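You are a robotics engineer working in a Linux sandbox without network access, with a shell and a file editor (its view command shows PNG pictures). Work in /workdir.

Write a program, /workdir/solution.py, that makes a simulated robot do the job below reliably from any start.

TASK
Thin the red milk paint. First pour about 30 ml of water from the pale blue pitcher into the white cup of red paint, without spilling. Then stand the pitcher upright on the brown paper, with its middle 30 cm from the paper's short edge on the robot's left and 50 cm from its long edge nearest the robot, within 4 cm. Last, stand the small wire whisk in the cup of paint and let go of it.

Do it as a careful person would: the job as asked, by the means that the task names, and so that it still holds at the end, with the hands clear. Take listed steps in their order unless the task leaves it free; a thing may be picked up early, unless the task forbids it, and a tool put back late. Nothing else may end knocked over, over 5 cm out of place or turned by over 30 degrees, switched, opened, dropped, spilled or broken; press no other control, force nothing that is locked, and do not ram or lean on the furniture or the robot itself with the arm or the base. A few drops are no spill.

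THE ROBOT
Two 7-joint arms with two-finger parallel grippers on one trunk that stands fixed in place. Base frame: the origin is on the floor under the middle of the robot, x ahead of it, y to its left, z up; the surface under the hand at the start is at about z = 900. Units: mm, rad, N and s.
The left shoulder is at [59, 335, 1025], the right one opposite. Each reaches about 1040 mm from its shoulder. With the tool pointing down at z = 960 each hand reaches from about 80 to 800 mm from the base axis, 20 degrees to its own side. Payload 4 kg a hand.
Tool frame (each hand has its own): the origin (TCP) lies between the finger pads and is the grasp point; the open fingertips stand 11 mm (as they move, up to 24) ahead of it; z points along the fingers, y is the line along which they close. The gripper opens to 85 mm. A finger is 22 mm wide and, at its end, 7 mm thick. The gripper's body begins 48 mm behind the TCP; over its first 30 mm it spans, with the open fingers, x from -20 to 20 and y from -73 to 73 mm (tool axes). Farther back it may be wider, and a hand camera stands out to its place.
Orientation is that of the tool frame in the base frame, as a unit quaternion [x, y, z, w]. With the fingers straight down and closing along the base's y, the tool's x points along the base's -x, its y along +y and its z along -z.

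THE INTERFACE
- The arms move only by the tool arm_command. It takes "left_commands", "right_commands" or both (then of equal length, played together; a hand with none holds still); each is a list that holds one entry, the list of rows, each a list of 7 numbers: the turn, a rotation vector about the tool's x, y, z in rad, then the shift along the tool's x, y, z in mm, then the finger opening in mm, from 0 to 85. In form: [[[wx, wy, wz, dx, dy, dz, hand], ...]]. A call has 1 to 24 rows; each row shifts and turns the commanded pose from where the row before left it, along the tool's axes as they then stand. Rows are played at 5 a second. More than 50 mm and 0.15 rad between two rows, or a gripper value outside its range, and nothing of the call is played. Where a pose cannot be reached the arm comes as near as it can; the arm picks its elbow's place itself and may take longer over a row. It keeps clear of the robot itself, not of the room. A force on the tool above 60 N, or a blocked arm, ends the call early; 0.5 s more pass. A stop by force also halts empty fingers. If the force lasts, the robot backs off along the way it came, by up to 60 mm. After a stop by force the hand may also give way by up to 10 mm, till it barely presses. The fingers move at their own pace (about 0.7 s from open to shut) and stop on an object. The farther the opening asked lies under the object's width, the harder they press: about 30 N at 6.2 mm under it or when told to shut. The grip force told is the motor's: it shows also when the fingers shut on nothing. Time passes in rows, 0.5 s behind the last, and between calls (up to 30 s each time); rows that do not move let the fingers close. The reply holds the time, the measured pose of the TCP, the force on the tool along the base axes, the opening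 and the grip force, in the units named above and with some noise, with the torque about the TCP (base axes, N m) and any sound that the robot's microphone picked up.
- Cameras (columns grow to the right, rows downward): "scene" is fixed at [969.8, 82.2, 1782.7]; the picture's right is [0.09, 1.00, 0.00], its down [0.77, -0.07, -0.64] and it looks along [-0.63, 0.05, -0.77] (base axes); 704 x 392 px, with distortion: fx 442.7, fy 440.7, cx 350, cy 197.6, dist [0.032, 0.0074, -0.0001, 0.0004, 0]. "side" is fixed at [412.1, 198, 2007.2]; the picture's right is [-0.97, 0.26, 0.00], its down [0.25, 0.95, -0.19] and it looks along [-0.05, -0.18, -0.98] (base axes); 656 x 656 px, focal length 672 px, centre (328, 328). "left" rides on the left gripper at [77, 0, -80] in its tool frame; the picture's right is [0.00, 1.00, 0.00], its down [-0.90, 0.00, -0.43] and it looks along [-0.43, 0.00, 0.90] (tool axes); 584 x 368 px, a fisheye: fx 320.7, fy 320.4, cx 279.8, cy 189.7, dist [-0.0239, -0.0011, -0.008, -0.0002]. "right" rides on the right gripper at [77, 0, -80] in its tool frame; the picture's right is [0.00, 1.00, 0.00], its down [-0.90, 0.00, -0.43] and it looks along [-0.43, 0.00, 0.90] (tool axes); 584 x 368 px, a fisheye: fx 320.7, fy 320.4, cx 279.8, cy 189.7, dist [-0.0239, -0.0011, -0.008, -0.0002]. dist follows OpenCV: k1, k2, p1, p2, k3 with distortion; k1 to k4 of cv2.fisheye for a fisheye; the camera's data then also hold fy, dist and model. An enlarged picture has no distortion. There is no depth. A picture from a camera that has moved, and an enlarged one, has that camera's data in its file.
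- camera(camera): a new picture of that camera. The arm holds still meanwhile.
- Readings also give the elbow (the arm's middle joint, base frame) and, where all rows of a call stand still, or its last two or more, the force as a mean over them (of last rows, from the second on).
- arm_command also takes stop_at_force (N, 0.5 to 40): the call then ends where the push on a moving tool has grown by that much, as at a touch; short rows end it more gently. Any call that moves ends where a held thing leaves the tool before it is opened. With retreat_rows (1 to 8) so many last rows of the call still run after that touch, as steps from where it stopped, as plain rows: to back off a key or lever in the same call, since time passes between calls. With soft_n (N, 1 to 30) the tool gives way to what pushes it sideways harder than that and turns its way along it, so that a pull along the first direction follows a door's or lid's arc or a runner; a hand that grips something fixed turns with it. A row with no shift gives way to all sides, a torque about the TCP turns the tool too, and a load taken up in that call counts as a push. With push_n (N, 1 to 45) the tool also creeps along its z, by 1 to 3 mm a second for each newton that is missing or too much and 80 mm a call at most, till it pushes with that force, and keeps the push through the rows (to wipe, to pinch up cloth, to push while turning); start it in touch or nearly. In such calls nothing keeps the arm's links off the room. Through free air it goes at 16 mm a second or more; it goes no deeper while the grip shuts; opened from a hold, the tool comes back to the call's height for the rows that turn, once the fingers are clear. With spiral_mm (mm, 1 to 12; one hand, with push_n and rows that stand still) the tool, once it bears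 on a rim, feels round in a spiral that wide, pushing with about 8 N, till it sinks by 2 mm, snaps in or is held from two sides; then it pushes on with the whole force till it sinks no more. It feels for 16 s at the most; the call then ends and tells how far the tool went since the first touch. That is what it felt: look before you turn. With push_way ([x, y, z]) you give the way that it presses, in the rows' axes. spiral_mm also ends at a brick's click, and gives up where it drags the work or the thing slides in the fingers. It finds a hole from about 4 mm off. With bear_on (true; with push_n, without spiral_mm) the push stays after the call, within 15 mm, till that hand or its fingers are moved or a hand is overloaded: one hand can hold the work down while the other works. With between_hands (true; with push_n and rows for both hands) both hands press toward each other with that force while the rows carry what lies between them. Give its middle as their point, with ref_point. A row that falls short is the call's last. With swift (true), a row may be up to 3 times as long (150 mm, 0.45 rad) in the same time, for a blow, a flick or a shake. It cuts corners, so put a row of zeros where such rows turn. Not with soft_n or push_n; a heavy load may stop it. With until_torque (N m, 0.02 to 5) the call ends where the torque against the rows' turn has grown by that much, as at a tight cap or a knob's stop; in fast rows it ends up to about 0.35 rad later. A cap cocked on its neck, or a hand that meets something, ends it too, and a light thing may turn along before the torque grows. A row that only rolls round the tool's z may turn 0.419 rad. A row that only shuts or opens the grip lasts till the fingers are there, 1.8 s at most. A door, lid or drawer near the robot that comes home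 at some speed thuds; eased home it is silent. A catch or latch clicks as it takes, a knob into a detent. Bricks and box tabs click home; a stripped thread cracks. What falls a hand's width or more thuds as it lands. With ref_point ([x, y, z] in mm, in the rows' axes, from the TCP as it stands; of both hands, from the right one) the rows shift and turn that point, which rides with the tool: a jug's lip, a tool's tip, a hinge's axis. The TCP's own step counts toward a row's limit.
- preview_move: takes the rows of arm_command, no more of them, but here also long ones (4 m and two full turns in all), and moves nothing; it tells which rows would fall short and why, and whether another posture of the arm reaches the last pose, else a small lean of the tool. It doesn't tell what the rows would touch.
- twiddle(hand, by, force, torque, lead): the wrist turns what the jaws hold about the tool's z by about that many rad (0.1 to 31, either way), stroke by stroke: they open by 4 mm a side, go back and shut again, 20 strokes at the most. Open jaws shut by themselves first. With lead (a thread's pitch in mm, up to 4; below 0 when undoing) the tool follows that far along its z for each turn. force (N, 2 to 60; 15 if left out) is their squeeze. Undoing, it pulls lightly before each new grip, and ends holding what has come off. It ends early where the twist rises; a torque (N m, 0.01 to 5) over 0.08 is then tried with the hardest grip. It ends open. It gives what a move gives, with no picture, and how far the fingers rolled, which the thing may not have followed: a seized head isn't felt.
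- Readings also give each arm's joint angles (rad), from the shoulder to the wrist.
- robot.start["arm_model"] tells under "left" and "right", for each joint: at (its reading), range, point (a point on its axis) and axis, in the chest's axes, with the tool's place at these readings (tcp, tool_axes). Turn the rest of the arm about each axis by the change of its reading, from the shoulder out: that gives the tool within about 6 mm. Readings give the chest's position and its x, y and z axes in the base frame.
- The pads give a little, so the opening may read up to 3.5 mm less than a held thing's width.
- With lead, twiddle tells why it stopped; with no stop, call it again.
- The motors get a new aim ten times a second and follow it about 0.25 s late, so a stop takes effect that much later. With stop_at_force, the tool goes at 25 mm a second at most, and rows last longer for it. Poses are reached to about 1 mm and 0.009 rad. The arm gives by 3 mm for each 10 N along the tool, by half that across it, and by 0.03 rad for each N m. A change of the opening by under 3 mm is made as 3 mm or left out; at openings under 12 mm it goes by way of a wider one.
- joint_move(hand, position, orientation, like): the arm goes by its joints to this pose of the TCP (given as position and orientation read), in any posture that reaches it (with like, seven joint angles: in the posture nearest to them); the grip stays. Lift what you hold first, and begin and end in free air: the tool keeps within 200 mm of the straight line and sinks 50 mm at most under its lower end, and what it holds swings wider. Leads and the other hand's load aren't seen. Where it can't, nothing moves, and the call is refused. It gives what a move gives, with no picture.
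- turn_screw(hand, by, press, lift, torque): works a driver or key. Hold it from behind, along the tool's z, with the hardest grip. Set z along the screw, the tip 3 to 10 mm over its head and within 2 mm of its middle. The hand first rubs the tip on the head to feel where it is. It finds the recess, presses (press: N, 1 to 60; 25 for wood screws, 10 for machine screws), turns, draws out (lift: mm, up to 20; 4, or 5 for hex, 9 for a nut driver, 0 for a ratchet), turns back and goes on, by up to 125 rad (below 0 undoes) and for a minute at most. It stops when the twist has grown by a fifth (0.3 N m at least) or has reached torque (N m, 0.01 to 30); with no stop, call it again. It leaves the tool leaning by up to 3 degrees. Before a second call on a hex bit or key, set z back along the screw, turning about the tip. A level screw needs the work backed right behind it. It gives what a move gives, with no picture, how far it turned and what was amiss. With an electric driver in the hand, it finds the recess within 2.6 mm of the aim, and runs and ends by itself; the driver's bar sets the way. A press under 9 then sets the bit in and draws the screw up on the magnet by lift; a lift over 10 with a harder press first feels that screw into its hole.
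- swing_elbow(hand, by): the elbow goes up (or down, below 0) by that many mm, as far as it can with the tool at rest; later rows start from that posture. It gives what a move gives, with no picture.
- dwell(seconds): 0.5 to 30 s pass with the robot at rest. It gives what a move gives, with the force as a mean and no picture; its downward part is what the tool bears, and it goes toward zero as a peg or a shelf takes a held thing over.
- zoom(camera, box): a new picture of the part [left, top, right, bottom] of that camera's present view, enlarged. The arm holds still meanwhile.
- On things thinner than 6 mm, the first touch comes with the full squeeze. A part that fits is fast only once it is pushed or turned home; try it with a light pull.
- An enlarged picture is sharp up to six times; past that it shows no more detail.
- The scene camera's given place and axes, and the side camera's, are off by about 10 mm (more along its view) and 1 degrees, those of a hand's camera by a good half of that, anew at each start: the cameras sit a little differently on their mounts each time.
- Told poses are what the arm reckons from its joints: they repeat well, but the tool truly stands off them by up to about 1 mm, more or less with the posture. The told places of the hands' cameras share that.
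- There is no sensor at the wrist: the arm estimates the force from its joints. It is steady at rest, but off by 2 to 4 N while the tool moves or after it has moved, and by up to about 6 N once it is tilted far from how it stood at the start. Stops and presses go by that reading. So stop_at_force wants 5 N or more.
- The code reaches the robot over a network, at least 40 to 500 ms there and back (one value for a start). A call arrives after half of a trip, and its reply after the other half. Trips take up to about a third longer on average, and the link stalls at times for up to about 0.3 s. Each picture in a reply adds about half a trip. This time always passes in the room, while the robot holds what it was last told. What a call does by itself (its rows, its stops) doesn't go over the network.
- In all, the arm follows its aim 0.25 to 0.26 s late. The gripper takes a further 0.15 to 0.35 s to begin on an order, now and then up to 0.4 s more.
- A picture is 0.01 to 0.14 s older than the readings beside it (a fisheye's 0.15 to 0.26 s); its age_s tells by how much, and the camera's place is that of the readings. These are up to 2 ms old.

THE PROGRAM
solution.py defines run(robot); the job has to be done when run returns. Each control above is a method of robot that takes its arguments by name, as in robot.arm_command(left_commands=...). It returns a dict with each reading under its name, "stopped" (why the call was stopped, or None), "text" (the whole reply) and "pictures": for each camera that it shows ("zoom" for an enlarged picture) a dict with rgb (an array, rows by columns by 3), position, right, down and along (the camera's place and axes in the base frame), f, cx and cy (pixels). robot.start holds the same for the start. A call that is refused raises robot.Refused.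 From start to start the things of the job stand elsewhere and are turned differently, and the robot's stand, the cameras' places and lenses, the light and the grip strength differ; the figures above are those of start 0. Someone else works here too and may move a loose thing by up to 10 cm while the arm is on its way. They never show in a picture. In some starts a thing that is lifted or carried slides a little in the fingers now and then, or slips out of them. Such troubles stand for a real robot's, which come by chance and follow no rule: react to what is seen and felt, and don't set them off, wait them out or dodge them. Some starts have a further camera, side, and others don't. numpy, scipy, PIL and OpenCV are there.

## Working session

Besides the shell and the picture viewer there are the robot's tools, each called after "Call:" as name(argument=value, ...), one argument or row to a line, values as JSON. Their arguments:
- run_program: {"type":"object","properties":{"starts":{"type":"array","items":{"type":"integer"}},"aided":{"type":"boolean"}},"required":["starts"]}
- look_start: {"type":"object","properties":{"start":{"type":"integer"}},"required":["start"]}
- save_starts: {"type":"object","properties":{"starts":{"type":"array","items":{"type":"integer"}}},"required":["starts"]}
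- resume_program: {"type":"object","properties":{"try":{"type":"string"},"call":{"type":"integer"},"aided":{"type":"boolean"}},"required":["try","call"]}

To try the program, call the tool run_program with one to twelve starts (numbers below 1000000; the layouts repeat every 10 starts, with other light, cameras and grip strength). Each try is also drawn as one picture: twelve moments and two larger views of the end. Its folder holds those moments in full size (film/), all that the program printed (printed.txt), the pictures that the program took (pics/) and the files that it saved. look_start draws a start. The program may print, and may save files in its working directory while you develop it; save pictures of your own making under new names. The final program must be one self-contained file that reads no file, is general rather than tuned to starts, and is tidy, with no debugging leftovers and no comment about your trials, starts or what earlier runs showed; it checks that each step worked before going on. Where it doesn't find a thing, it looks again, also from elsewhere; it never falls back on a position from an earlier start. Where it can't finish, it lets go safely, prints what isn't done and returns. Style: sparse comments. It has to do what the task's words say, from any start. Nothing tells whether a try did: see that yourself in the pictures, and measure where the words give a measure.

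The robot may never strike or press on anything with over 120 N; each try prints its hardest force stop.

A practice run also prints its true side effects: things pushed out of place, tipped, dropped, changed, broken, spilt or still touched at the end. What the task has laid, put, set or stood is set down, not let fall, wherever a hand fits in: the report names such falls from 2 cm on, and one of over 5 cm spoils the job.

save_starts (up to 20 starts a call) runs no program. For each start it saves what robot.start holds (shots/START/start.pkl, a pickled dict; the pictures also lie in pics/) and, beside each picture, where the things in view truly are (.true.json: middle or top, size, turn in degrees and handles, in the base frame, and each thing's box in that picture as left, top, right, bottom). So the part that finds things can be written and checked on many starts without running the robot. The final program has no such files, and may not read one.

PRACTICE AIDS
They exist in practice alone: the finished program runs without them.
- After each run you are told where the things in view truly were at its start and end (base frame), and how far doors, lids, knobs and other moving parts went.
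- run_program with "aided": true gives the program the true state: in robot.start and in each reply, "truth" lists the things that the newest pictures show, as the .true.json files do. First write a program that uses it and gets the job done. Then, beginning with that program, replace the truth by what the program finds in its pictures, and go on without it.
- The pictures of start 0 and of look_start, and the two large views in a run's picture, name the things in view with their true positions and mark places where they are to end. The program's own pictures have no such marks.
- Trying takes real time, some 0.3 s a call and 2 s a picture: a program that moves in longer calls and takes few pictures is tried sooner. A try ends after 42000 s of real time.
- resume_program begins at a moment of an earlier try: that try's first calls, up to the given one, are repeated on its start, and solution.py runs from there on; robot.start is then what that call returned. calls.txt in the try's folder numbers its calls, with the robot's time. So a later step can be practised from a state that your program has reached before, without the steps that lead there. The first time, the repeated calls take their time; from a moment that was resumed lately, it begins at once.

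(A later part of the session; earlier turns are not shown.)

```bash
cd /workdir; ls; ls src dev | head -100; wc -l src/*.py solution.py; cat dev/build.sh
```

```text
__pycache__
dev
old
pics
runs
shots
solution.py
src
start0
dev:
build.sh
churn.pkl
e1.py
e10.py
e11.py
e12.py
e13.py
e14.py
e15.py
e16.py
e2.py
e3.py
e4.py
e5.py
e6.py
e7.py
e8.py
e9.py
e9lib.py
errs.pkl
halo.py
joblib.py
kin.py
lib0.py
lm.py
logm.py
m.png
m1.png
m2.png
m3.png
mc.py
mk.sh
mkvar.py
mock.py
mont.py
off.py
par.py
pours.pkl
quiet.py
rec.py
resume.py
rooms.pkl
rooms2.pkl
sc_a.png
sc_b.png
show.sh
sum2.sh
summ.py
survey.pkl
t1.py
t10.py
t11.py
t12.py
t13.py
t14.py
t15.py
t16.py
t17.py
t18.py
t19.py
t2.py
t20.py
t21.py
t22.py
t23.py
t24.py
t25.py
t26.py
t27.py
t28.py
t29.py
t3.py
t30.py
t31.py
t32.py
t33.py
t34.py
t35.py
t36.py
t37.py
t38.py
t39.py
t4.py
t40.py
t41.py
t42.py
t43.py
t44.py
t45.py
t46.py
t47.py
t48.py
t49.py
t5.py
t50.py
t51.py
t52.py
t53.py
t54.py
   319 src/a_base.py
    92 src/b_view.py
    69 src/c1_calib.py
   157 src/c2_colour.py
   160 src/c3_find.py
   260 src/d_plan.py
   580 src/e_job.py
  1730 solution.py
  3367 total
#!/bin/sh
# build.sh dry|wet|final
cd /workdir; cat src/[a-e]*.py > solution.py
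[ "$1" = dry ] && { echo "DRY=True"; cat dev/rec.py; } >> solution.py
[ "$1" = wet ] && { echo "DRY=False"; cat dev/rec.py; } >> solution.py
python3 -m py_compile solution.py && wc -l solution.py
```

```bash
cd /workdir; cat src/e_job.py
```

```text
# ---------------------------------------------------------------- the job

# Where the hand cameras go to see the table: hand, camera place, point looked at, roll in degrees.
STATIONS = [("right", (400, -40, 1300), (380, -170), 110), ("right", (300, -200, 1350), (280, -170), 130),
            ("right", (370, -200, 1360), (420, -160), 180), ("right", (400, -400, 1310), (400, -200), -110),
            ("right", (430, -620, 1250), (450, -380), -110),
            ("left", (420, 450, 1310), (480, 270), 110), ("left", (400, 230, 1360), (520, 230), 180),
            ("left", (400, 70, 1300), (480, 260), -110), ("left", (300, 400, 1350), (450, 400), 180)]
ASIDE = np.array([-90, 150, 0])
PRESS_N = 20.0
ML_PER_MM = 7.1
ML_PER_RAD = 1100.0  # what the pitcher gives in the end for a tilt past the brink
ML_AHEAD = 14.0  # the tilt is set for this much more than is wanted, to keep the stream brisk
DRAIN_S = 3.5
# A still, a stirred and a churning surface: ml that it reads too low, its scatter, and the odds that it looks uneven.
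SURFACES = np.array([[0, 1, 0.04], [4, 2, 0.1], [11, 5.5, 0.6]])


class Gauge:
    """Tells by the liquid's edge on the cup's far wall how much has come into the cup."""

    def __init__(self, body, hand, cup, bearing):
        self.body, self.hand, self.cup = body, hand, cup
        self.facing = bearing + np.pi + rad(np.arange(-45, 46, 9.0))
        wall = place_of(cup) + 48 * heading(self.facing)
        self.box = body.look(hand).box_round(np.r_[wall + 22 * UP, wall + 64 * UP], 15)
        view = body.zoom(hand, self.box)
        rough = np.median(paint_levels(view, cup, self.facing, np.full(len(wall), 22.0), 40))
        self.base = paint_levels(view, cup, self.facing, np.full(len(wall), rough - 5), 10)
        if np.median(np.abs(self.base - rough)) > 1.5:
            raise Again("the paint's level is not to be seen")

    def read(self):
        """Millilitres added, and whether the surface is uneven."""
        levels = paint_levels(self.body.zoom(self.hand, self.box), self.cup, self.facing, self.base - 4, 15)
        added = (levels - self.base) * ML_PER_MM
        return np.median(added), np.median(np.abs(added - np.median(added))) > 2.5


class Stream:
    """Reckons what has left the pitcher for many guesses at its brink and pace, and weighs them by the gauge."""

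    def __init__(self):
        self.brink, self.pace, self.churns = combinations(rad(np.arange(52, 88, 0.05)), np.linspace(-0.4, 0.4, 5), [0, 1])
        self.misfit = 0.5 * ((self.brink - rad(66)) / rad(6)) ** 2 + 0.5 * (self.pace / 0.2) ** 2 + 1.2 * self.churns
        self.out = np.zeros(len(self.brink))
        self.since = self.tilt = 0.0
        self.pauses = 0

    def after(self, seconds):
        due = np.maximum(ML_PER_RAD * (self.tilt - self.brink) - self.out, 0)
        return self.out + due * (1 - np.exp(-seconds * np.exp(self.pace) / DRAIN_S))

    def tilted(self, now, tilt):
        self.out, self.since, self.tilt = self.after(now - self.since), now, tilt

    def weigh(self, seconds, reading, uneven):
        unseen, scatter, odds = SURFACES[(self.tilt > self.brink - rad(0.6)) * (1 + self.churns)].T
        off = (self.after(seconds) - unseen - reading) / scatter
        self.misfit += np.log(scatter * (1 + off ** 2) / (odds if uneven else 1 - odds))

    def settle(self, amount):
        either_way = self.misfit.reshape(-1, 2).min(1).repeat(2)
        self.misfit = 0.3 * either_way + 1.2 * self.churns + 0.5 * ((self.out - amount) / 2) ** 2
        self.out[:] = amount
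        self.pauses += 1

    def likely(self, values, share=0.5):
        order = np.argsort(values)
        weights = np.cumsum(np.exp(self.misfit.min() - self.misfit[order]))
        return values[order[np.searchsorted(weights, share * weights[-1])]]


class Job:
    def __init__(self, robot):
        self.body = Body(robot)
        self.fixed = Room(180.0)
        self.at, self.stand = {}, None
        self.worker, self.holder = HANDS
        self.held = self.taken = self.grip = self.width = self.tilt = self.hold = self.unloaded = None
        self.poured, self.misses = 0.0, collections.Counter()

    # ------------------------------------------------------------ getting about

    def room(self, hand, *left_out):
        """What this hand has to keep off; without a hand, neither arm is in it."""
        room = self.fixed.beside(self.body.frame, np.full(len(self.body.frame), 48))
        if hand:
            room = room.beside(self.body.balls(other(hand)), BALL_RADII)
        for name in self.at.keys() - {self.held, *left_out}:
            room = room.including(name, self.at[name])
        return room

    def travel(self, hand, ways):
        """Goes by the joints to the entry posture of the best way that can be got to; gives that way, or None."""
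        body, arm, room = self.body, self.body.arms[hand], self.room(hand)
        t = np.linspace(0, 1, 10)[:, None, None]
        ways = Ways(ways, cost=ways.cost + 0.04 * norm(ways.entry - body.joints(hand))).best(8)
        for k, goal in enumerate(ways.entry):
            start = body.joints(hand)
            vias = (start + goal) / 2 + arm.rng.normal(size=(80, 7)) * np.linspace(0, 0.7, 80)[:, None]
            vias = np.clip(vias, arm.low + 0.1, arm.high - 0.1)
            balls = arm.balls(np.r_[start + t * (vias - start), vias + t * (goal - vias)].reshape(-1, 7))
            gaps = np.minimum(arm.own_gap(balls), room.gap(balls[:, 3:], BALL_RADII[3:]) - 10).reshape(20, -1)
            need = np.minimum(30, np.minimum(gaps[0, 0] + 6 * np.arange(20), gaps[-1, 0] + 6 * np.arange(20)[::-1]) - 3)
            clear = np.flatnonzero((gaps >= need[:, None]).all(0))
            if len(clear):
                via = vias[clear[0]]
                if clear[0] == 0 and body.jump(hand, goal) or all(
                        body.jump(hand, q) for q in ((start + via) / 2, via, (via + goal) / 2, goal)):
                    return ways(k)
        return None

    def visit(self, hand, poses):
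        arm = self.body.arms[hand]
        q, _ = arm.postures(poses, self.body.joints(hand), max(8, 72 // len(poses)))
        return self.travel(hand, Ways(entry=q, ease=ease_of(arm, q, self.room(hand), 85), cost=np.zeros(len(q)))) is not None

    def rest(self, hand):
        place = [300, 1.25 * self.body.arms[hand].shoulder[1], TABLE + 340]
        return self.visit(hand, pose(place, about("z", rad(np.arange(0, 360, 45.0))) @ about("y", np.pi)))

    def move(self, hand, waypoints, step, **options):
        """A move that is stopped is taken back to the last waypoint passed."""
        passed = np.concatenate([self.body.tool(hand)[None], np.reshape(waypoints, (-1, 4, 4))])
        stopped = self.body.follow(hand, waypoints, step, **options)
        self.check_grip()
        if stopped:
            distances = norm(place_of(passed) - place_of(self.body.tool(hand)))
            self.body.follow(hand, passed[max(distances.argmin() - 1, 0)], 8, turn=0.04)
            raise Again(f"the {hand} arm stopped: {stopped}")

    def withdraw(self, hand, by):
        tool = self.body.tool(hand) @ pose([0, 0, -by])
        self.body.follow(hand, [tool, shifted(tool, 40 * UP)], 12)

    # ------------------------------------------------------------ looking

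    def look_from(self, hand, eye, target, rolls):
        poses = camera_poses(np.array(eye, float), np.r_[target[:2], TABLE], rad(rolls))
        return [self.body.look(hand)] if self.visit(hand, poses) else []

    def look_over_table(self, hands, shift=(0, 0, 0)):
        views = []
        for hand in hands:
            self.body.set_fingers(hand, 0)
            for _, eye, target, roll in (station for station in STATIONS if station[0] == hand):
                views += self.look_from(hand, np.add(eye, shift), target, roll + np.array([-12, 0, 12]))
            self.rest(hand)
        return views

    def survey(self):
        views = []
        for shift in ((0, 0, 0), (70, 40, -20), (-50, -50, 30)):
            views += self.look_over_table(HANDS, shift)
            calibrate(views, self.body.mount_error)
            found = {name: find(views) for name, find in FIND.items()}
            self.at, self.stand = {name: T for name, T in found.items() if T is not None}, find_stand(views)
            if len(self.at) == len(found) and self.stand is not None:
                break
        missing = [name for name in ("pitcher", "cup") if name not in self.at] + ["paper"] * (self.stand is None)
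        if missing:
            raise Trouble("did not find the " + ", the ".join(missing))
        self.fixed = Room(height_map(views, self.at))
        if place_of(self.at["pitcher"])[1] < place_of(self.at["cup"])[1]:
            self.holder, self.worker = HANDS

    def search(self, hand, name, near):
        """Looks for a thing round a place, and then over the whole table."""
        shoulder = self.body.arms[hand].shoulder * [1, 1, 0]
        out = (near - shoulder) * [1, 1, 0]
        eyes = shoulder + min(norm(out), 440) * heading(np.arctan2(out[1], out[0]) + np.array([-0.3, 0, 0.3])) + (TABLE + 400) * UP
        self.body.set_fingers(hand, 0)
        views = [view for eye in eyes for view in self.look_from(hand, eye, near, np.arange(0, 360, 30.0))]
        T = FIND[name](views) if views else None
        if T is None:
            T = FIND[name](self.look_over_table([h for h in HANDS if self.hold is None or h != self.holder]))
        if T is None:
            raise Trouble(f"did not find the {name}")
        self.at[name] = T

    def confirm(self, hand, name):
        """A last look before a touch; small errors are taken up, and a thing that has been moved is sought anew."""
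        before = self.at[name]
        T = REFIND[name]([self.body.look(hand)], before)
        if T is None or norm(place_of(T) - place_of(before)) > 12:
            self.withdraw(hand, 40)
            self.body.shift(hand, 50 * UP, 20)
            self.search(hand, name, place_of(before))
            raise Again(f"the {name} was not where it had been seen")
        self.at[name] = T

    # ------------------------------------------------------------ holding the cup

    def rated_holds(self, jug):
        """Ways to hold the cup, rated by the room they leave for pouring from this pitcher and for the whisk."""
        body, cup, arm, holder = self.body, self.at["cup"], self.body.arms[self.worker], self.body.arms[self.holder]
        near = body.joints(self.worker)
        if self.hold is None:
            ways = holds(holder, body.joints(self.holder), cup, self.room(None, "cup", "pitcher").including("pitcher", jug))
        else:
            ways = Ways(q=body.joints(self.holder)[None], bearing=self.hold.bearing[None], ease=np.ones(1), cost=np.zeros(1))
        room = self.room(None, "pitcher")
        options = pours(arm, grasps(arm, near, "pitcher", jug, room), jug, cup, self.room(None, "pitcher", "cup"))
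        options = options.best(200, np.c_[options.index, wrap(options.yaw) * 8, options.postures[:, -1, [2, 4]] > 0])
        ways = leaving_room(ways, holder, arm, "pitcher", options)
        return self.rated_for_whisk(ways).best(8)

    def rated_for_whisk(self, ways):
        if "whisk" not in self.at:
            return ways
        arm, room = self.body.arms[self.worker], self.room(None, "pitcher", "whisk")
        options = dips(arm, grasps(arm, self.body.joints(self.worker), "whisk", self.at["whisk"], room), self.at["whisk"], self.at["cup"], room)
        options = options.best(150, np.c_[options.index, options.handle * 8, options.roll * 2])
        return leaving_room(ways, self.body.arms[self.holder], arm, "whisk", options)

    def hold_cup(self, ways):
        """The light cup is held down by its rim while things go into it."""
        body, hand = self.body, self.holder
        if body.opening(hand) < 80:
            body.set_fingers(hand, 85)
        way = self.travel(hand, ways)
        if way is None:
            raise Again("found no way to the cup")
        self.move(hand, [way.ready], 25)
        self.confirm(hand, "cup")
        self.move(hand, [shifted(pressing(self.at["cup"], way.bearing, way.pitch), 24 * UP)], 15)
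        self.confirm(hand, "cup")
        self.hold = way
        self.move(hand, [shifted(pressing(self.at["cup"], way.bearing, way.pitch), 5 * UP)], 6)
        body.wait(0.5)
        self.unloaded = body.force(hand)[2]
        self.press()

    def press(self):
        for _ in range(22):
            if self.body.force(self.holder)[2] - self.unloaded > PRESS_N - 2:
                return self.body.bear_down(self.holder, PRESS_N + self.unloaded)
            self.body.shift(self.holder, -1.5 * UP, 2)
        self.free_cup()
        self.search(self.holder, "cup", place_of(self.at["cup"]))
        raise Again("did not feel the cup")

    def keep_pressing(self):
        if self.body.force(self.holder)[2] - self.unloaded < PRESS_N - 6:
            self.press()

    def free_cup(self):
        if self.hold is not None:
            bearing, self.hold = self.hold.bearing, None
            self.body.shift(self.holder, (8 + 0.6 * PRESS_N) * UP, 4)
            tool = self.body.tool(self.holder)
            self.body.follow(self.holder, [shifted(tool, 8 * UP + 45 * heading(bearing)), shifted(tool, 90 * UP + 70 * heading(bearing))], 10)

    # ------------------------------------------------------------ taking and carrying

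    def grasps_of(self, name):
        hand = self.worker
        if self.held == name:
            return Ways(index=np.zeros(1), q=self.body.joints(hand)[None], grip=self.grip[None], ease=np.ones(1), cost=np.zeros(1))
        return grasps(self.body.arms[hand], self.body.joints(hand), name, self.at[name], self.room(hand, name), self.misses[name])

    def pose_of(self, name):
        return self.body.tool(self.worker) @ inv(self.grip) if self.held == name else self.at[name]

    def planned(self, name, plan, relay=True):
        """Takes the thing, if it is not yet in the hand, in a way that suits the plan; gives the best way on from there."""
        if self.held != name:
            ways = plan(self.grasps_of(name), self.at[name])
            for _ in range(2):
                if ways.top < 0.4:
                    ways = max(ways, plan(self.grasps_of(name), self.at[name]), key=lambda ways: ways.top)
            aside = self.spare_spot(self.stand + ASIDE)
            if name == "pitcher" and relay and ways.top < -1 and norm(place_of(self.at[name]) - aside) > 60:
                self.put_jug(self.planned(name, self.placing_at(aside), False))
                raise Again("the pitcher had to be moved first")
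            self.take(name, ways.best(20, ways.entry * 3))
        ways = plan(self.grasps_of(name), self.pose_of(name))
        if ways.top < -1:
            self.put_back()
            raise Again(f"found no way on with the {name}")
        return ways.best(1)(0)

    def take(self, name, ways):
        body, hand, sizes = self.body, self.worker, GRIPS[name]
        way = self.travel(hand, ways)
        if way is None:
            raise Again(f"found no way to the {name}")
        body.set_fingers(hand, sizes.open)
        for back in (sizes.back, 50):
            self.move(hand, [self.at[name] @ way.grip @ pose([0, 0, -back])], 20)
            self.confirm(hand, name)
        goal = self.at[name] @ way.grip
        body.follow(hand, [goal], 5, stop_at_force=9)
        if norm(place_of(body.tool(hand)) - place_of(goal)) < 6:
            body.set_fingers(hand, sizes.held + 12)
            body.set_fingers(hand, 0)
            self.held = name
            self.grip = self.taken = inv(self.at[name]) @ body.tool(hand)
            self.width = body.opening(hand)
            self.move(hand, [shifted(body.tool(hand), 22 * UP)], 5)
        if self.held is None:
            self.misses[name] += 1
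            self.lost(name, place_of(self.at[name]))
        if name == "pitcher":
            self.level_jug()

    def check_grip(self):
        if self.held and abs(self.body.opening(self.worker) - GRIPS[self.held].held) > 0.15 * GRIPS[self.held].held + 3:
            self.lost(self.held, place_of(self.pose_of(self.held)))

    def lost(self, name, near):
        """Lets what the hand has missed or lost come to rest, and looks for it."""
        self.held = None
        self.at[name] = pose(np.r_[near[:2], place_of(self.at[name])[2]], axes_of(self.at[name]))
        self.body.wait(1)
        self.body.set_fingers(self.worker, GRIPS[name].open)
        self.withdraw(self.worker, 80)
        self.body.wait(4)
        self.search(self.worker, name, near)
        raise Again(f"the {name} is not in the hand")

    def see_grip(self):
        """Finds how the pitcher hangs in the fingers: most likely as it was taken, else as it was last, or swung."""
        view, tool = self.body.look(self.worker), self.body.tool(self.worker)
        guesses = [(self.taken, 0.4, 0.0)] + [(self.grip @ pose(R=about("y", swing)), 1.0, 0.06 + 0.4 * abs(swing))
                                              for swing in rad([0, -10, 10, -20, 20])]
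        best = 0.68
        for grip, looseness, doubt in guesses:
            shape = [carry(inv(grip), part) for part in JUG]
            T, share = fit_shape([view], "blue", shape, tool, looseness * np.array([5, 2, 6, 0.06, 0.15, 0.06]))
            if share - doubt > best:
                best, self.grip = share - doubt, grip @ inv(T) @ tool

    def mind_grip(self, strictly=True):
        """A pitcher that has slid in the fingers is set down, to be taken anew; unless strictly, only if it can be at once."""
        slide = inv(self.taken) @ self.grip
        slid = norm(place_of(slide)) > 10 or norm(rotvec(axes_of(slide))) > rad(11) or self.width - self.body.opening(self.worker) > 2.5
        if slid and (strictly or self.place_below() is not None):
            self.put_back(soon=True)
            raise Again("the pitcher slid in the fingers")

    def place_below(self):
        """Where the pitcher in the hand can be stood at once and taken again, or None."""
        T, now = self.at["pitcher"], self.pose_of("pitcher")
        if norm(place_of(now) - place_of(T)) < 50 and norm(turn_between(now, T)) < 0.5:
            return T
        below = np.r_[carry(now, JUG_CENTRE[None])[0, :2], TABLE]
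        T = pose(self.spare_spot(below, np.inf), about("z", angles_of(now)[0]))
        route = Ways(path=blend(now, T, 5)[None], ease=np.ones(1), cost=np.zeros(1))
        ways = carried(self.body.arms[self.worker], self.grasps_of("pitcher"), route, self.room(self.worker), "pitcher", 80)
        return T if norm(place_of(T) - below) < 50 and len(ways.ease) else None

    def level_jug(self):
        self.see_grip()
        self.mind_grip()
        self.move(self.worker, [shifted(self.at["pitcher"], CARRY_HEIGHT * UP) @ self.grip], 6, turn=0.04)

    def carry_jug(self, route, strictly):
        """In stages, with a look at the grip after each."""
        for to_go, stage in zip((2, 1, 0), np.array_split(route, 3)):
            self.move(self.worker, stage @ self.grip, 22, turn=0.08, ease=True)
            self.see_grip()
            if strictly or to_go:
                self.mind_grip(strictly)

    def set_down(self, T):
        """Lowers what is held till the table takes it, and lets go."""
        body, hand, name = self.body, self.worker, self.held
        self.move(hand, [shifted(T, 8 * UP) @ self.grip], 12, turn=0.08)
        body.follow(hand, [shifted(T, -14 * UP) @ self.grip], 2, stop_at_force=8)
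        self.held, self.at[name] = None, T
        body.set_fingers(hand, GRIPS[name].held + 10)
        body.set_fingers(hand, GRIPS[name].open)

    def leave_jug(self, T):
        self.set_down(T)
        self.body.follow(self.worker, [self.body.tool(self.worker) @ pose([0, 0, -70])], 10)
        self.confirm(self.worker, "pitcher")
        self.withdraw(self.worker, 10)

    def put_jug(self, way):
        self.carry_jug(way.path[1:-1], strictly=False)
        self.leave_jug(way.path[-1])

    def placing_at(self, spot):
        return lambda ways, jug: placings(self.body.arms[self.worker], ways, jug, spot, self.room(self.worker, "pitcher"))

    def spare_spot(self, near, within=570):
        """A free place on the paper for the pitcher, not too far from the shoulder."""
        spots = self.stand + np.stack(combinations(np.arange(-380, 121, 20.0), np.arange(-500, 221, 20.0), 0), -1)
        free = self.room(self.worker, "pitcher").gap(spots[:, None] + 110 * UP, np.zeros(1)) > 108
        reach = norm((spots - self.body.arms[self.worker].shoulder)[:, :2])
        return spots[(norm(spots - near) + 1e3 * ~free + 3 * np.maximum(reach - within, 0)).argmin()]

    def put_back(self, soon=False):
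        if self.held is None:
            return
        T, now = self.at[self.held], self.pose_of(self.held)
        if self.held == "pitcher":
            below = self.place_below()
            if below is T or soon and below is not None:
                return self.leave_jug(below)
            near, aside = self.spare_spot(place_of(now)), self.spare_spot(self.stand + ASIDE)
            for spot in [near] * soon + [aside, place_of(T), near]:
                ways = self.placing_at(spot)(self.grasps_of("pitcher"), now).best(1)
                if len(ways.ease):
                    return self.put_jug(ways(0))
        self.move(self.worker, [shifted(self.body.tool(self.worker), 70 * UP), shifted(T, 90 * UP) @ self.grip], 15, turn=0.06)
        self.set_down(T)
        self.withdraw(self.worker, 80)

    def turn_jug(self, merit):
        """Stands the pitcher another way round, if that makes for a much better pour."""
        plan = self.placing_at(self.spare_spot(self.stand + ASIDE))
        ways = plan(self.grasps_of("pitcher"), self.at["pitcher"])
        ends = ways.best(7, wrap(angles_of(ways.path[:, -1])[0]) / rad(60))
        merits = [self.rated_holds(T).top + 0.3 * own for T, own in zip(ends.path[:, -1], ends.merit)]
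        if max(merits, default=-9) > merit + 0.35:
            yaw = angles_of(ends.path[np.argmax(merits), -1])[0]

            def turned(ways, jug):
                ways = plan(ways, jug)
                return ways(np.abs(wrap(angles_of(ways.path[:, -1])[0] - yaw)) < rad(10))

            self.put_jug(self.planned("pitcher", turned))
            return True
        return False

    # ------------------------------------------------------------ the three steps

    def pour(self):
        body, arm = self.body, self.body.arms[self.worker]
        if self.held is None:
            ways = self.rated_holds(self.at["pitcher"])
            if ways.top < -0.05 and self.turn_jug(ways.top):
                ways = self.rated_holds(self.at["pitcher"])
            if self.hold is not None and ways.top < -1:
                self.free_cup()
                self.rest(self.holder)
                raise Again("the hand on the cup leaves no room to pour")
            if self.hold is None:
                if body.tool(self.worker)[2, 3] < TABLE + 300:
                    self.rest(self.worker)
                self.hold_cup(ways)
        way = self.planned("pitcher", lambda ways, jug: pours(arm, ways, jug, self.at["cup"], self.room(self.worker, "pitcher", "cup")))
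        self.carry_jug(way.path[1:1 - len(TILTS)], strictly=True)
        self.keep_pressing()
        self.meter(way.yaw)

    def tip(self, yaw, tilt, speed):
        path = pouring(self.at["cup"], yaw, np.linspace(self.tilt, tilt, 5)) @ self.grip
        self.tilt = tilt
        self.move(self.worker, path[1:], 15, turn=speed, start=path[0])

    def meter(self, yaw):
        """Lets water run, tips back and reads the level at rest, till enough is in."""
        self.tilt, before, start = FIRST_TILT, self.poured, DRY_TILT
        self.move(self.worker, [pouring(self.at["cup"], yaw, self.tilt) @ self.grip], 5, turn=0.02)
        gauge, stream = Gauge(self.body, self.holder, self.at["cup"], self.hold.bearing), Stream()
        try:
            while self.poured < POUR_ML - 5:
                self.tip(yaw, start, 0.03)
                self.trickle(yaw, gauge, stream, POUR_ML - before)
                reached = self.tilt
                self.tip(yaw, reached - rad(10), 0.06)
                self.body.wait(2.5)
                stream.settle(np.median([gauge.read()[0] for _ in range(3)]))
                self.poured = before + stream.likely(stream.out)
                start = min(reached, stream.likely(stream.brink + stream.out / ML_PER_RAD, 0.1))
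        except Again:
            self.poured = max(self.poured, before + stream.likely(stream.after(1)))
            raise
        finally:
            if self.held:
                self.tip(yaw, FIRST_TILT, 0.04)

    def trickle(self, yaw, gauge, stream, wanted):
        """Tilts on and reads the gauge by turns; returns when enough is on its way, or to let churning paint come to rest."""
        beat = 1.0
        while self.tilt < MOST_TILT + rad(10):
            now = self.body.now["time"]
            stream.tilted(now, angles_of(self.pose_of("pitcher"))[1])
            stream.weigh(beat / 2, *gauge.read())
            if stream.likely(stream.churns) and stream.pauses < 2 and stream.likely(stream.after(beat)) < wanted / 2:
                return stream.tilted(now + beat, 0.0)
            for delay in np.arange(0, 0.8 * beat, 0.1):
                if stream.likely(stream.after(beat + delay)) > wanted - 0.5:
                    time.sleep(delay)
                    return stream.tilted(now + beat + delay, 0.0)
            aim = stream.likely(stream.brink, 0.3) + (wanted + ML_AHEAD) / ML_PER_RAD
            self.tip(yaw, self.tilt + np.clip(aim - stream.tilt, rad(0.03), rad(1.05)), 0.03)
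            beat = self.body.now["time"] - now
        raise Trouble("the pitcher gives no more water")

    def stand_jug(self):
        inward = unit((self.body.arms[self.worker].shoulder - self.stand) * [1, 1, 0])
        aim = self.stand + 8 * inward

        def plan(ways, jug):
            first = self.placing_at(aim)(ways, jug)
            return first if first.top > 0.1 else self.placing_at(aim + 12 * inward)(ways, jug)

        def off():
            return self.held or norm(carry(self.at["pitcher"], JUG_MIDDLE[None])[0] - aim) > 22

        if off():
            self.put_jug(self.planned("pitcher", plan))
        if off():
            raise Again("the pitcher stands off its place")

    def stand_whisk(self):
        body, hand, arm = self.body, self.worker, self.body.arms[self.worker]
        if "whisk" not in self.at:
            self.search(hand, "whisk", place_of(self.at["cup"]))

        def plan(ways, whisk):
            ways = dips(arm, ways, whisk, self.at["cup"], self.room(hand, "whisk"))
            return ways(handle_clears(ways.handle, self.hold.bearing))

        if self.held is None and (self.hold is None or plan(self.grasps_of("whisk"), self.at["whisk"]).top < -1):
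            ways = self.rated_for_whisk(holds(body.arms[self.holder], body.joints(self.holder), self.at["cup"], self.room(None, "cup")))
            if not (ways.leaves > -1).any():
                self.search(hand, "whisk", place_of(self.at["whisk"]))
                raise Again("found no way to take the whisk")
            self.free_cup()
            self.rest(hand)
            self.hold_cup(ways(ways.leaves > -1))
        way = self.planned("whisk", plan)
        self.move(hand, way.path[:-2] @ self.grip, 22)
        self.keep_pressing()
        if body.let_go_at(hand, way.path[-2:] @ self.grip, GRIPS["whisk"].open):
            self.move(hand, way.path[-3] @ self.grip, 8)
            raise Again("the whisk did not go in")
        self.held = None
        del self.at["whisk"]
        body.follow(hand, [body.tool(hand) @ pose([0, 0, -40])], 12)
        self.free_cup()
        self.withdraw(hand, 30)
        body.set_fingers(hand, 70)
        _, share = fit_shape([body.look(hand)], "red", WHISK_HANDLE, way.path[-1], [8, 12, 8, 0, 0.15, 0.15])
        if share < 0.3:
            self.search(hand, "whisk", place_of(self.at["cup"]))
            raise Again("the whisk did not stay in the cup")

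    def clear_off(self):
        self.put_back()
        self.rest(self.worker)
        self.free_cup()
        self.rest(self.holder)


def attempt(step, tries=8):
    for left in range(tries - 1, -1, -1):
        try:
            return step()
        except Again as why:
            if not left:
                raise
            print(f"Trying again: {why}.")


def run(robot):
    job = Job(robot)
    steps = {"find the things": job.survey, "pour the water": job.pour,
             "stand the pitcher on its place": job.stand_jug, "stand the whisk in the cup": job.stand_whisk}
    try:
        for name, step in list(steps.items()):
            attempt(step)
            del steps[name]
    except Exception as why:
        print(f"Stopped: {why}. Not done: {'; '.join(steps)}.")
    try:
        attempt(job.clear_off, 2)
    except Exception as why:
        print(f"Could not clear the hands: {why}.")
    if not steps:
        print(f"Done, with about {job.poured:.0f} ml poured.")
```

```bash
cd /workdir; cat src/a_base.py src/b_view.py
```

```text
"""Thin the red paint: pour 30 ml from the pitcher, stand the pitcher on the paper, stand the whisk in the cup."""
import collections
import copy
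import time

import cv2
import numpy as np
from scipy import ndimage, optimize, spatial

UP = np.array([0.0, 0.0, 1.0])
TABLE = 900.0
POUR_ML = 30.0
FROM_LEFT, FROM_NEAR = 300.0, 500.0
UNSURVEYED_HEIGHT = 80.0
HANDS = ("left", "right")
rad = np.radians


class Trouble(Exception):
    """A step cannot be done."""


class Again(Trouble):
    """Things are not as planned; the step is to be planned anew."""


# ---------------------------------------------------------------- geometry (poses are 4 x 4, also stacked)

def unit(v):
    v = np.asarray(v, float)
    return v / (np.linalg.norm(v, axis=-1, keepdims=True) + 1e-12)


def norm(v):
    return np.linalg.norm(v, axis=-1)


def wrap(angle):
    return (angle + np.pi) % (2 * np.pi) - np.pi


def heading(angle):
    angle = np.asarray(angle, float)
    return np.stack([np.cos(angle), np.sin(angle), 0 * angle], -1)


def skew(v):
    x, y, z = np.moveaxis(v, -1, 0)
    o = 0 * x
    return np.stack([o, -z, y, z, o, -x, -y, x, o], -1).reshape(v.shape[:-1] + (3, 3))


def rotation(w):
    w = np.asarray(w, float)
    angle, k = norm(w)[..., None, None], skew(unit(w))
    return np.eye(3) + np.sin(angle) * k + (1 - np.cos(angle)) * k @ k


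def rotvec(R):
    v = np.stack([R[..., 2, 1] - R[..., 1, 2], R[..., 0, 2] - R[..., 2, 0], R[..., 1, 0] - R[..., 0, 1]], -1)
    return unit(v) * np.arctan2(norm(v), np.trace(R, axis1=-2, axis2=-1) - 1)[..., None]


def about(axis, angle):
    return rotation(np.multiply.outer(angle, np.eye(3)["xyz".index(axis)]))


def pose(p=(0, 0, 0), R=np.eye(3)):
    p = np.asarray(p, float)
    T = np.zeros(np.broadcast_shapes(p.shape[:-1], R.shape[:-2]) + (4, 4))
    T[..., :3, :3], T[..., :3, 3], T[..., 3, 3] = R, p, 1
    return T


def place_of(T):
    return T[..., :3, 3]


def axes_of(T):
    return T[..., :3, :3]


def shifted(T, by):
    return pose(place_of(T) + by, axes_of(T))


def carry(T, points):
    return points @ np.swapaxes(axes_of(T), -1, -2) + place_of(T)[..., None, :]


inv = np.linalg.inv


def turn_between(A, B):
    return rotvec(np.swapaxes(axes_of(A), -1, -2) @ axes_of(B))


def blend(A, B, steps):
    """Poses after A up to B, along a new first axis."""
    t = np.arange(1, steps + 1) / steps
    A, B = np.broadcast_arrays(A, B)
    return pose(place_of(A) + np.multiply.outer(t, place_of(B) - place_of(A)),
                axes_of(A) @ rotation(np.multiply.outer(t, turn_between(A, B))))


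def quaternion(R):
    m = R + R.T - np.trace(R) * np.eye(3)
    v = np.array([R[2, 1] - R[1, 2], R[0, 2] - R[2, 0], R[1, 0] - R[0, 1]])
    return np.linalg.eigh(np.block([[m, v[:, None]], [v, np.trace(R)]]))[1][:, -1]


def from_quaternion(q):
    q = unit(q)
    k = skew(q[:3])
    return np.eye(3) + 2 * q[3] * k + 2 * k @ k


# ---------------------------------------------------------------- the arms

HAND_BALLS = np.array([[0, 4, 4, 13], [0, -4, 4, 13], [0, 10, -22, 15], [0, -10, -22, 15], [0, 24, -62, 22], [0, -24, -62, 22],
                       [0, 0, -105, 42], [0, 0, -155, 46], [77, 0, -85, 26], [58, 22, -178, 28], [58, -22, -178, 28]], float)
HAND_SPREAD = np.outer([0.5, -0.5, 0.5, -0.5, 0.34, -0.34, 0, 0, 0, 0, 0], [0, 1, 0])
LINK_BALLS = [(1, 3, t, 50) for t in np.linspace(0, 1, 7)] + [(3, 5, t, 47) for t in np.linspace(0.2, 1, 5)] \
    + [(5, 6, t, 46) for t in (0.35, 0.7)]
BALL_RADII = np.r_[[b[3] for b in LINK_BALLS], HAND_BALLS[:, 3]]
FINGERS = len(LINK_BALLS) + np.arange(4)
TRUNK_RADIUS = 45
CAMERA = pose([77, 0, -80], np.array([[0, 1, 0], unit([-0.9025, 0, -0.4308]), unit([-0.4308, 0, 0.9025])]).T)


class Arm:
    """Kinematics of one arm, for many postures at once."""

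    def __init__(self, start, name):
        model = start["arm_model"][name]
        chest = pose(start["chest position"], np.array(start["chest axes"]).T)
        self.at = np.array(model["at"])
        self.low, self.high = np.array(model["range"]).T
        self.points = carry(chest, np.array(model["point"]))
        self.axes = unit(np.array(model["axis"]) @ axes_of(chest).T)
        self.cross = skew(self.axes)
        self.tool = chest @ pose(model["tcp"], from_quaternion(quaternion(np.array(model["tool_axes"]).T)))
        self.shoulder = self.points[1]
        self.foot = np.linspace(self.shoulder - 180 * UP, self.shoulder, 4)
        self.rng = np.random.default_rng(0)

    def forward(self, q):
        d = (q - self.at)[..., None, None]
        turns = np.eye(3) + np.sin(d) * self.cross + (1 - np.cos(d)) * (self.cross @ self.cross)
        R, t = np.tile(np.eye(3), (len(q), 1, 1)), np.zeros((len(q), 3))
        points, axes = np.empty((2, len(q), 7, 3))
        for i in range(7):
            points[:, i], axes[:, i] = R @ self.points[i] + t, R @ self.axes[i]
            R = R @ turns[:, i]
            t = points[:, i] - R @ self.points[i]
        return pose(t, R) @ self.tool, points, axes

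    def solve(self, goal, q, rounds, margin=0.0):
        """Least joint change from q to each goal; also tells which goals were reached."""
        for i in range(rounds + 1):
            T, points, axes = self.forward(q)
            miss = np.c_[(place_of(goal) - place_of(T)) / 300, rotvec(axes_of(goal) @ np.swapaxes(axes_of(T), 1, 2))]
            if i == rounds:
                return q, norm(miss) < 0.008
            miss *= np.minimum(1, 0.5 / (norm(miss) + 1e-9))[:, None]
            J = np.concatenate([np.cross(axes, place_of(T)[:, None] - points) / 300, axes], 2)
            push = (J @ miss[..., None])[..., 0]
            J[((q <= self.low + margin) & (push < 0)) | ((q >= self.high - margin) & (push > 0))] = 0
            step = J @ np.linalg.solve(np.swapaxes(J, 1, 2) @ J + 0.001 * np.eye(6), miss[..., None])
            q = np.clip(q + step[..., 0], self.low + margin, self.high - margin)

    def postures(self, goals, near, tries):
        """Different postures that reach the goals, with the index of each one's goal."""
        index = np.repeat(np.arange(len(goals)), tries)
        q = self.rng.uniform([-1.6, -0.3, -1.3, 0.5, -2.8, -1.9, -2.9], [2.2, 1.2, 1.3, 2, 2.8, 1.9, 2.9], (len(index), 7))
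        q[::tries] = near
        q, reached = self.solve(goals[index], q, 25, 0.07)
        return q[reached], index[reached]

    def slack(self, q):
        return np.minimum(q - self.low, self.high - q).min(-1)

    def balls(self, q, opening=85.0):
        T, points, _ = self.forward(q)
        links = np.stack([points[:, a] * (1 - t) + points[:, b] * t for a, b, t, _ in LINK_BALLS], 1)
        return np.concatenate([links, carry(T, HAND_BALLS[:, :3] + opening * HAND_SPREAD)], 1)

    def own_gap(self, balls):
        """Clearance from the trunk, from the arm's own foot and from its upper arm."""
        trunk = norm(balls[..., :2]) - BALL_RADII - TRUNK_RADIUS
        outer, radii = balls[:, 11:], BALL_RADII[11:]
        inner = np.concatenate([np.broadcast_to(self.foot, (len(balls), 4, 3)), balls[:, 1:4]], 1)
        return np.minimum(trunk.min(1), (norm(outer[:, :, None] - inner[:, None]).min(2) - radii - 50).min(1))


def gap_between(balls, radii, others, other_radii):
    gaps = spatial.distance.cdist(others, balls.reshape(-1, 3))
    gaps -= other_radii[:, None]
    return (gaps.min(0).reshape(balls.shape[:-1]) - radii).min(-1)


# ---------------------------------------------------------------- the link to the robot

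class Body:
    def __init__(self, robot):
        self.robot = robot
        self.now = dict(robot.start)
        self.arms = {hand: Arm(robot.start, hand) for hand in HANDS}
        self.asked = {hand: min(85.0, self.now[hand + "_opening"]) for hand in HANDS}
        self.mount_error = {hand: np.zeros(6) for hand in HANDS}
        self.paper_tints = {hand: [] for hand in HANDS}
        self.frame = np.concatenate([np.outer(np.arange(850, 1400, 50), UP)] + [arm.foot for arm in self.arms.values()])

    def call(self, name, **arguments):
        reply = getattr(self.robot, name)(**arguments)
        self.now.update(reply)
        return reply

    def tool(self, hand):
        return pose(self.now[hand + "_position"], from_quaternion(self.now[hand + "_orientation"]))

    def joints(self, hand):
        return np.array(self.now[hand + "_joint angles"])

    def balls(self, hand):
        return self.arms[hand].balls(self.joints(hand)[None], self.opening(hand))[0]

    def opening(self, hand):
        return self.now[hand + "_opening"]

    def force(self, hand):
        return np.array(self.now[hand + "_contact_force"])

    def wait(self, seconds):
        return self.call("dwell", seconds=seconds)

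    def rows(self, hand, start, path):
        steps = inv(np.concatenate([start[None], path[:-1]])) @ path
        return np.c_[rotvec(axes_of(steps)), place_of(steps), np.full(len(path), self.asked[hand])].tolist()

    def follow(self, hand, waypoints, step=35.0, turn=0.1, ease=False, start=None, **options):
        """Runs the tool through the waypoints, reckoned from start if given; tells why it stopped early, or None."""
        start = self.tool(hand) if start is None else start
        path = paced(np.concatenate([start[None], np.reshape(waypoints, (-1, 4, 4))]), step, turn, ease)
        for first in range(0, len(path), 24):
            part = path[first:first + 24]
            reply = self.call("arm_command", **{hand + "_commands": [self.rows(hand, start, part)]}, **options)
            if reply["stopped"]:
                return reply["stopped"]
            start = part[-1]
            miss = inv(start) @ self.tool(hand)
            if norm(place_of(miss)) > 14 or norm(rotvec(axes_of(miss))) > 0.08:
                return "out of reach"
        return None

    def shift(self, hand, by, step, **options):
        return self.follow(hand, [shifted(self.tool(hand), by)], step, **options)

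    def set_fingers(self, hand, opening):
        self.asked[hand] = float(opening)
        self.call("arm_command", **{hand + "_commands": [[[0, 0, 0, 0, 0, 0, float(opening)]] * 2]})

    def let_go_at(self, hand, waypoints, opening):
        """A short move that opens the fingers as it ends; tells why it stopped early, or None."""
        start = self.tool(hand)
        rows = self.rows(hand, start, paced(np.concatenate([start[None], waypoints]), 16, 0.04, False))
        stopped = self.call("arm_command", **{hand + "_commands": [rows + [[0, 0, 0, 0, 0, 0, float(opening)]]]})["stopped"]
        if not stopped:
            self.asked[hand] = float(opening)
        return stopped

    def bear_down(self, hand, force):
        """The hand goes on pressing down till it is moved."""
        self.call("arm_command", **{hand + "_commands": [[[0, 0, 0, 0, 0, 0, self.asked[hand]]] * 4]},
                  push_n=float(force), push_way=(-UP @ axes_of(self.tool(hand))).tolist(), bear_on=True)

    def jump(self, hand, q):
        """Goes to a posture by the joints; tells whether it got there."""
        goal = self.arms[hand].forward(q[None])[0][0]
        try:
            reply = self.call("joint_move", hand=hand, position=place_of(goal).tolist(),
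                              orientation=quaternion(axes_of(goal)).tolist(), like=q.tolist())
        except self.robot.Refused:
            return False
        return not reply["stopped"] and norm(place_of(self.tool(hand)) - place_of(goal)) < 10

    def look(self, camera):
        return self.view(camera, self.call("camera", camera=camera)["pictures"][camera])

    def zoom(self, camera, box):
        return self.view(camera, self.call("zoom", camera=camera, box=[int(v) for v in box])["pictures"]["zoom"])

    def view(self, camera, picture):
        return View(picture, camera, self.mount_error[camera], self.tool(camera), self.opening(camera), self.paper_tints[camera])


def paced(waypoints, step, turn, ease):
    """Rows of even length along the waypoints, shorter at each call's ends if eased."""
    A, B = waypoints[:-1], waypoints[1:]
    turns = turn_between(A, B)
    lengths = np.maximum(norm(place_of(B) - place_of(A)) / step, norm(turns) / turn) + 1e-9
    marks = np.r_[0, np.cumsum(lengths)]
    count = int(np.ceil(marks[-1]))
    while True:
        k = np.arange(count)
        to_end = np.minimum(np.minimum(k % 24, 23 - k % 24), count - 1 - k)
        weights = np.minimum(1, (to_end + 1) / 4) if ease else np.ones(count)
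        if weights.sum() >= marks[-1]:
            break
        count += 1
    at = np.cumsum(weights) / weights.sum() * marks[-1]
    i = np.clip(np.searchsorted(marks, at) - 1, 0, len(A) - 1)
    t = ((at - marks[i]) / lengths[i])[:, None]
    return pose(place_of(A)[i] * (1 - t) + place_of(B)[i] * t, axes_of(A)[i] @ rotation(turns[i] * t))


def other(hand):
    return HANDS[1 - HANDS.index(hand)]


# ---------------------------------------------------------------- pictures

class View:
    """A picture from a hand's camera, whose pose is corrected by its mount error."""

    def __init__(self, picture, camera, mount_error, tool, opening, paper_tints):
        self.rgb = np.ascontiguousarray(picture["rgb"]).astype(np.float32)
        self.camera, self.mount_error, self.tool, self.opening = camera, mount_error, tool, opening
        self.paper_tints = paper_tints
        self.told = pose(picture["position"], np.array([picture[k] for k in ("right", "down", "along")], float).T)
        self.focal = np.array([picture["f"], picture.get("fy", picture["f"])], float)
        self.centre = np.array([picture["cx"], picture["cy"]], float) - 0.5
        self.model, self.dist = picture.get("model"), picture.get("dist")
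        self.size = np.array(self.rgb.shape[1::-1])
        self.cache = {}

    def pose(self, error=None):
        error = self.mount_error if error is None else error
        axes = axes_of(self.tool)
        return pose(place_of(self.told) + axes @ error[:3], rotation(axes @ error[3:]) @ axes_of(self.told))

    @property
    def eye(self):
        return place_of(self.pose())

    def project(self, points):
        T = self.pose()
        local = (points - place_of(T)) @ axes_of(T)
        xy, z = local[..., :2], local[..., 2:]
        if self.model == "fisheye":
            angle = np.minimum(np.arctan2(norm(xy)[..., None], z), 1.35)
            xy = unit(xy) * angle * np.polyval(np.r_[self.dist[::-1], 1], angle ** 2)
        else:
            xy = xy / np.maximum(z, 1e-3)
            if self.model == "radial":
                k1, k2, _, _, k3 = self.dist
                xy = xy * np.polyval([k3, k2, k1, 1], np.minimum(norm(xy)[..., None] ** 2, 2))
        return xy * self.focal + self.centre

    def rays(self, pixels):
        xy = (np.asarray(pixels, float) - self.centre) / self.focal
        seen = norm(xy)[..., None]
        r = seen
        if self.model:
            terms = np.r_[self.dist[::-1], 1] if self.model == "fisheye" else [self.dist[4], self.dist[1], self.dist[0], 1]
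            for _ in range(8):
                r = seen / np.polyval(terms, np.minimum(r ** 2, 2))
        angle = r if self.model == "fisheye" else np.arctan(r)
        return np.concatenate([unit(xy) * np.sin(angle), np.cos(angle)], -1) @ axes_of(self.pose()).T

    def on_plane(self, pixels, height):
        rays = self.rays(pixels)
        return self.eye + rays * (height - self.eye[2]) / np.minimum(rays[..., 2:], -1e-3)

    def sample(self, image, pixels, outside=0.0):
        flat = np.clip(pixels, -99, 9999).reshape(-1, 2).astype(np.float32)
        padded = np.resize(flat, (len(flat) // 1024 + 1, 1024, 2))
        values = cv2.remap(image, padded, None, cv2.INTER_LINEAR, borderValue=(outside,) * 3)
        return values.reshape((-1,) + image.shape[2:])[:len(flat)].reshape(pixels.shape[:-1] + image.shape[2:])

    @property
    def free(self):
        """1 where the picture is not taken up by the hand's own fingers."""
        if "free" not in self.cache:
            mask = np.ones(self.rgb.shape[:2], np.float32)
            mask[[0, -1]], mask[:, [0, -1]] = 0, 0
            half = self.opening / 2
            boxes = [(15, half - 4, half + 15, -25, 28), (22, half - 6, half + 38, -60, -15), (24, -5, half, -60, -36)]
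            for x, y0, y1, z0, z1 in boxes:
                for side in (1, -1):
                    grid = np.meshgrid([-x, 0, x], side * np.linspace(y0, y1, 3), np.linspace(z0, z1, 3))
                    corners = self.project(carry(self.tool, np.stack(grid, -1).reshape(-1, 3)))
                    cv2.fillConvexPoly(mask, cv2.convexHull(np.clip(corners, -4000, 4000).astype(np.int32)), 0)
            self.cache["free"] = mask
        return self.cache["free"]

    def usable(self, pixels):
        return self.sample(self.free, pixels) > 0.99

    def box_round(self, points, margin=0.0):
        pixels = self.project(points)
        return np.r_[np.maximum(pixels.min(0) - margin, 0), np.minimum(pixels.max(0) + margin, self.size)]


def camera_poses(eye, target, rolls):
    """Tool poses that put the hand's camera at eye, looking at target."""
    along = unit(target - eye)
    right = unit(np.cross(along, [-1.0, 0, 0.3]))
    R = np.stack([right, np.cross(along, right), along], -1)
    return pose(eye, R[..., None, :, :] @ about("z", np.asarray(rolls, float))).reshape(-1, 4, 4) @ inv(CAMERA)
```

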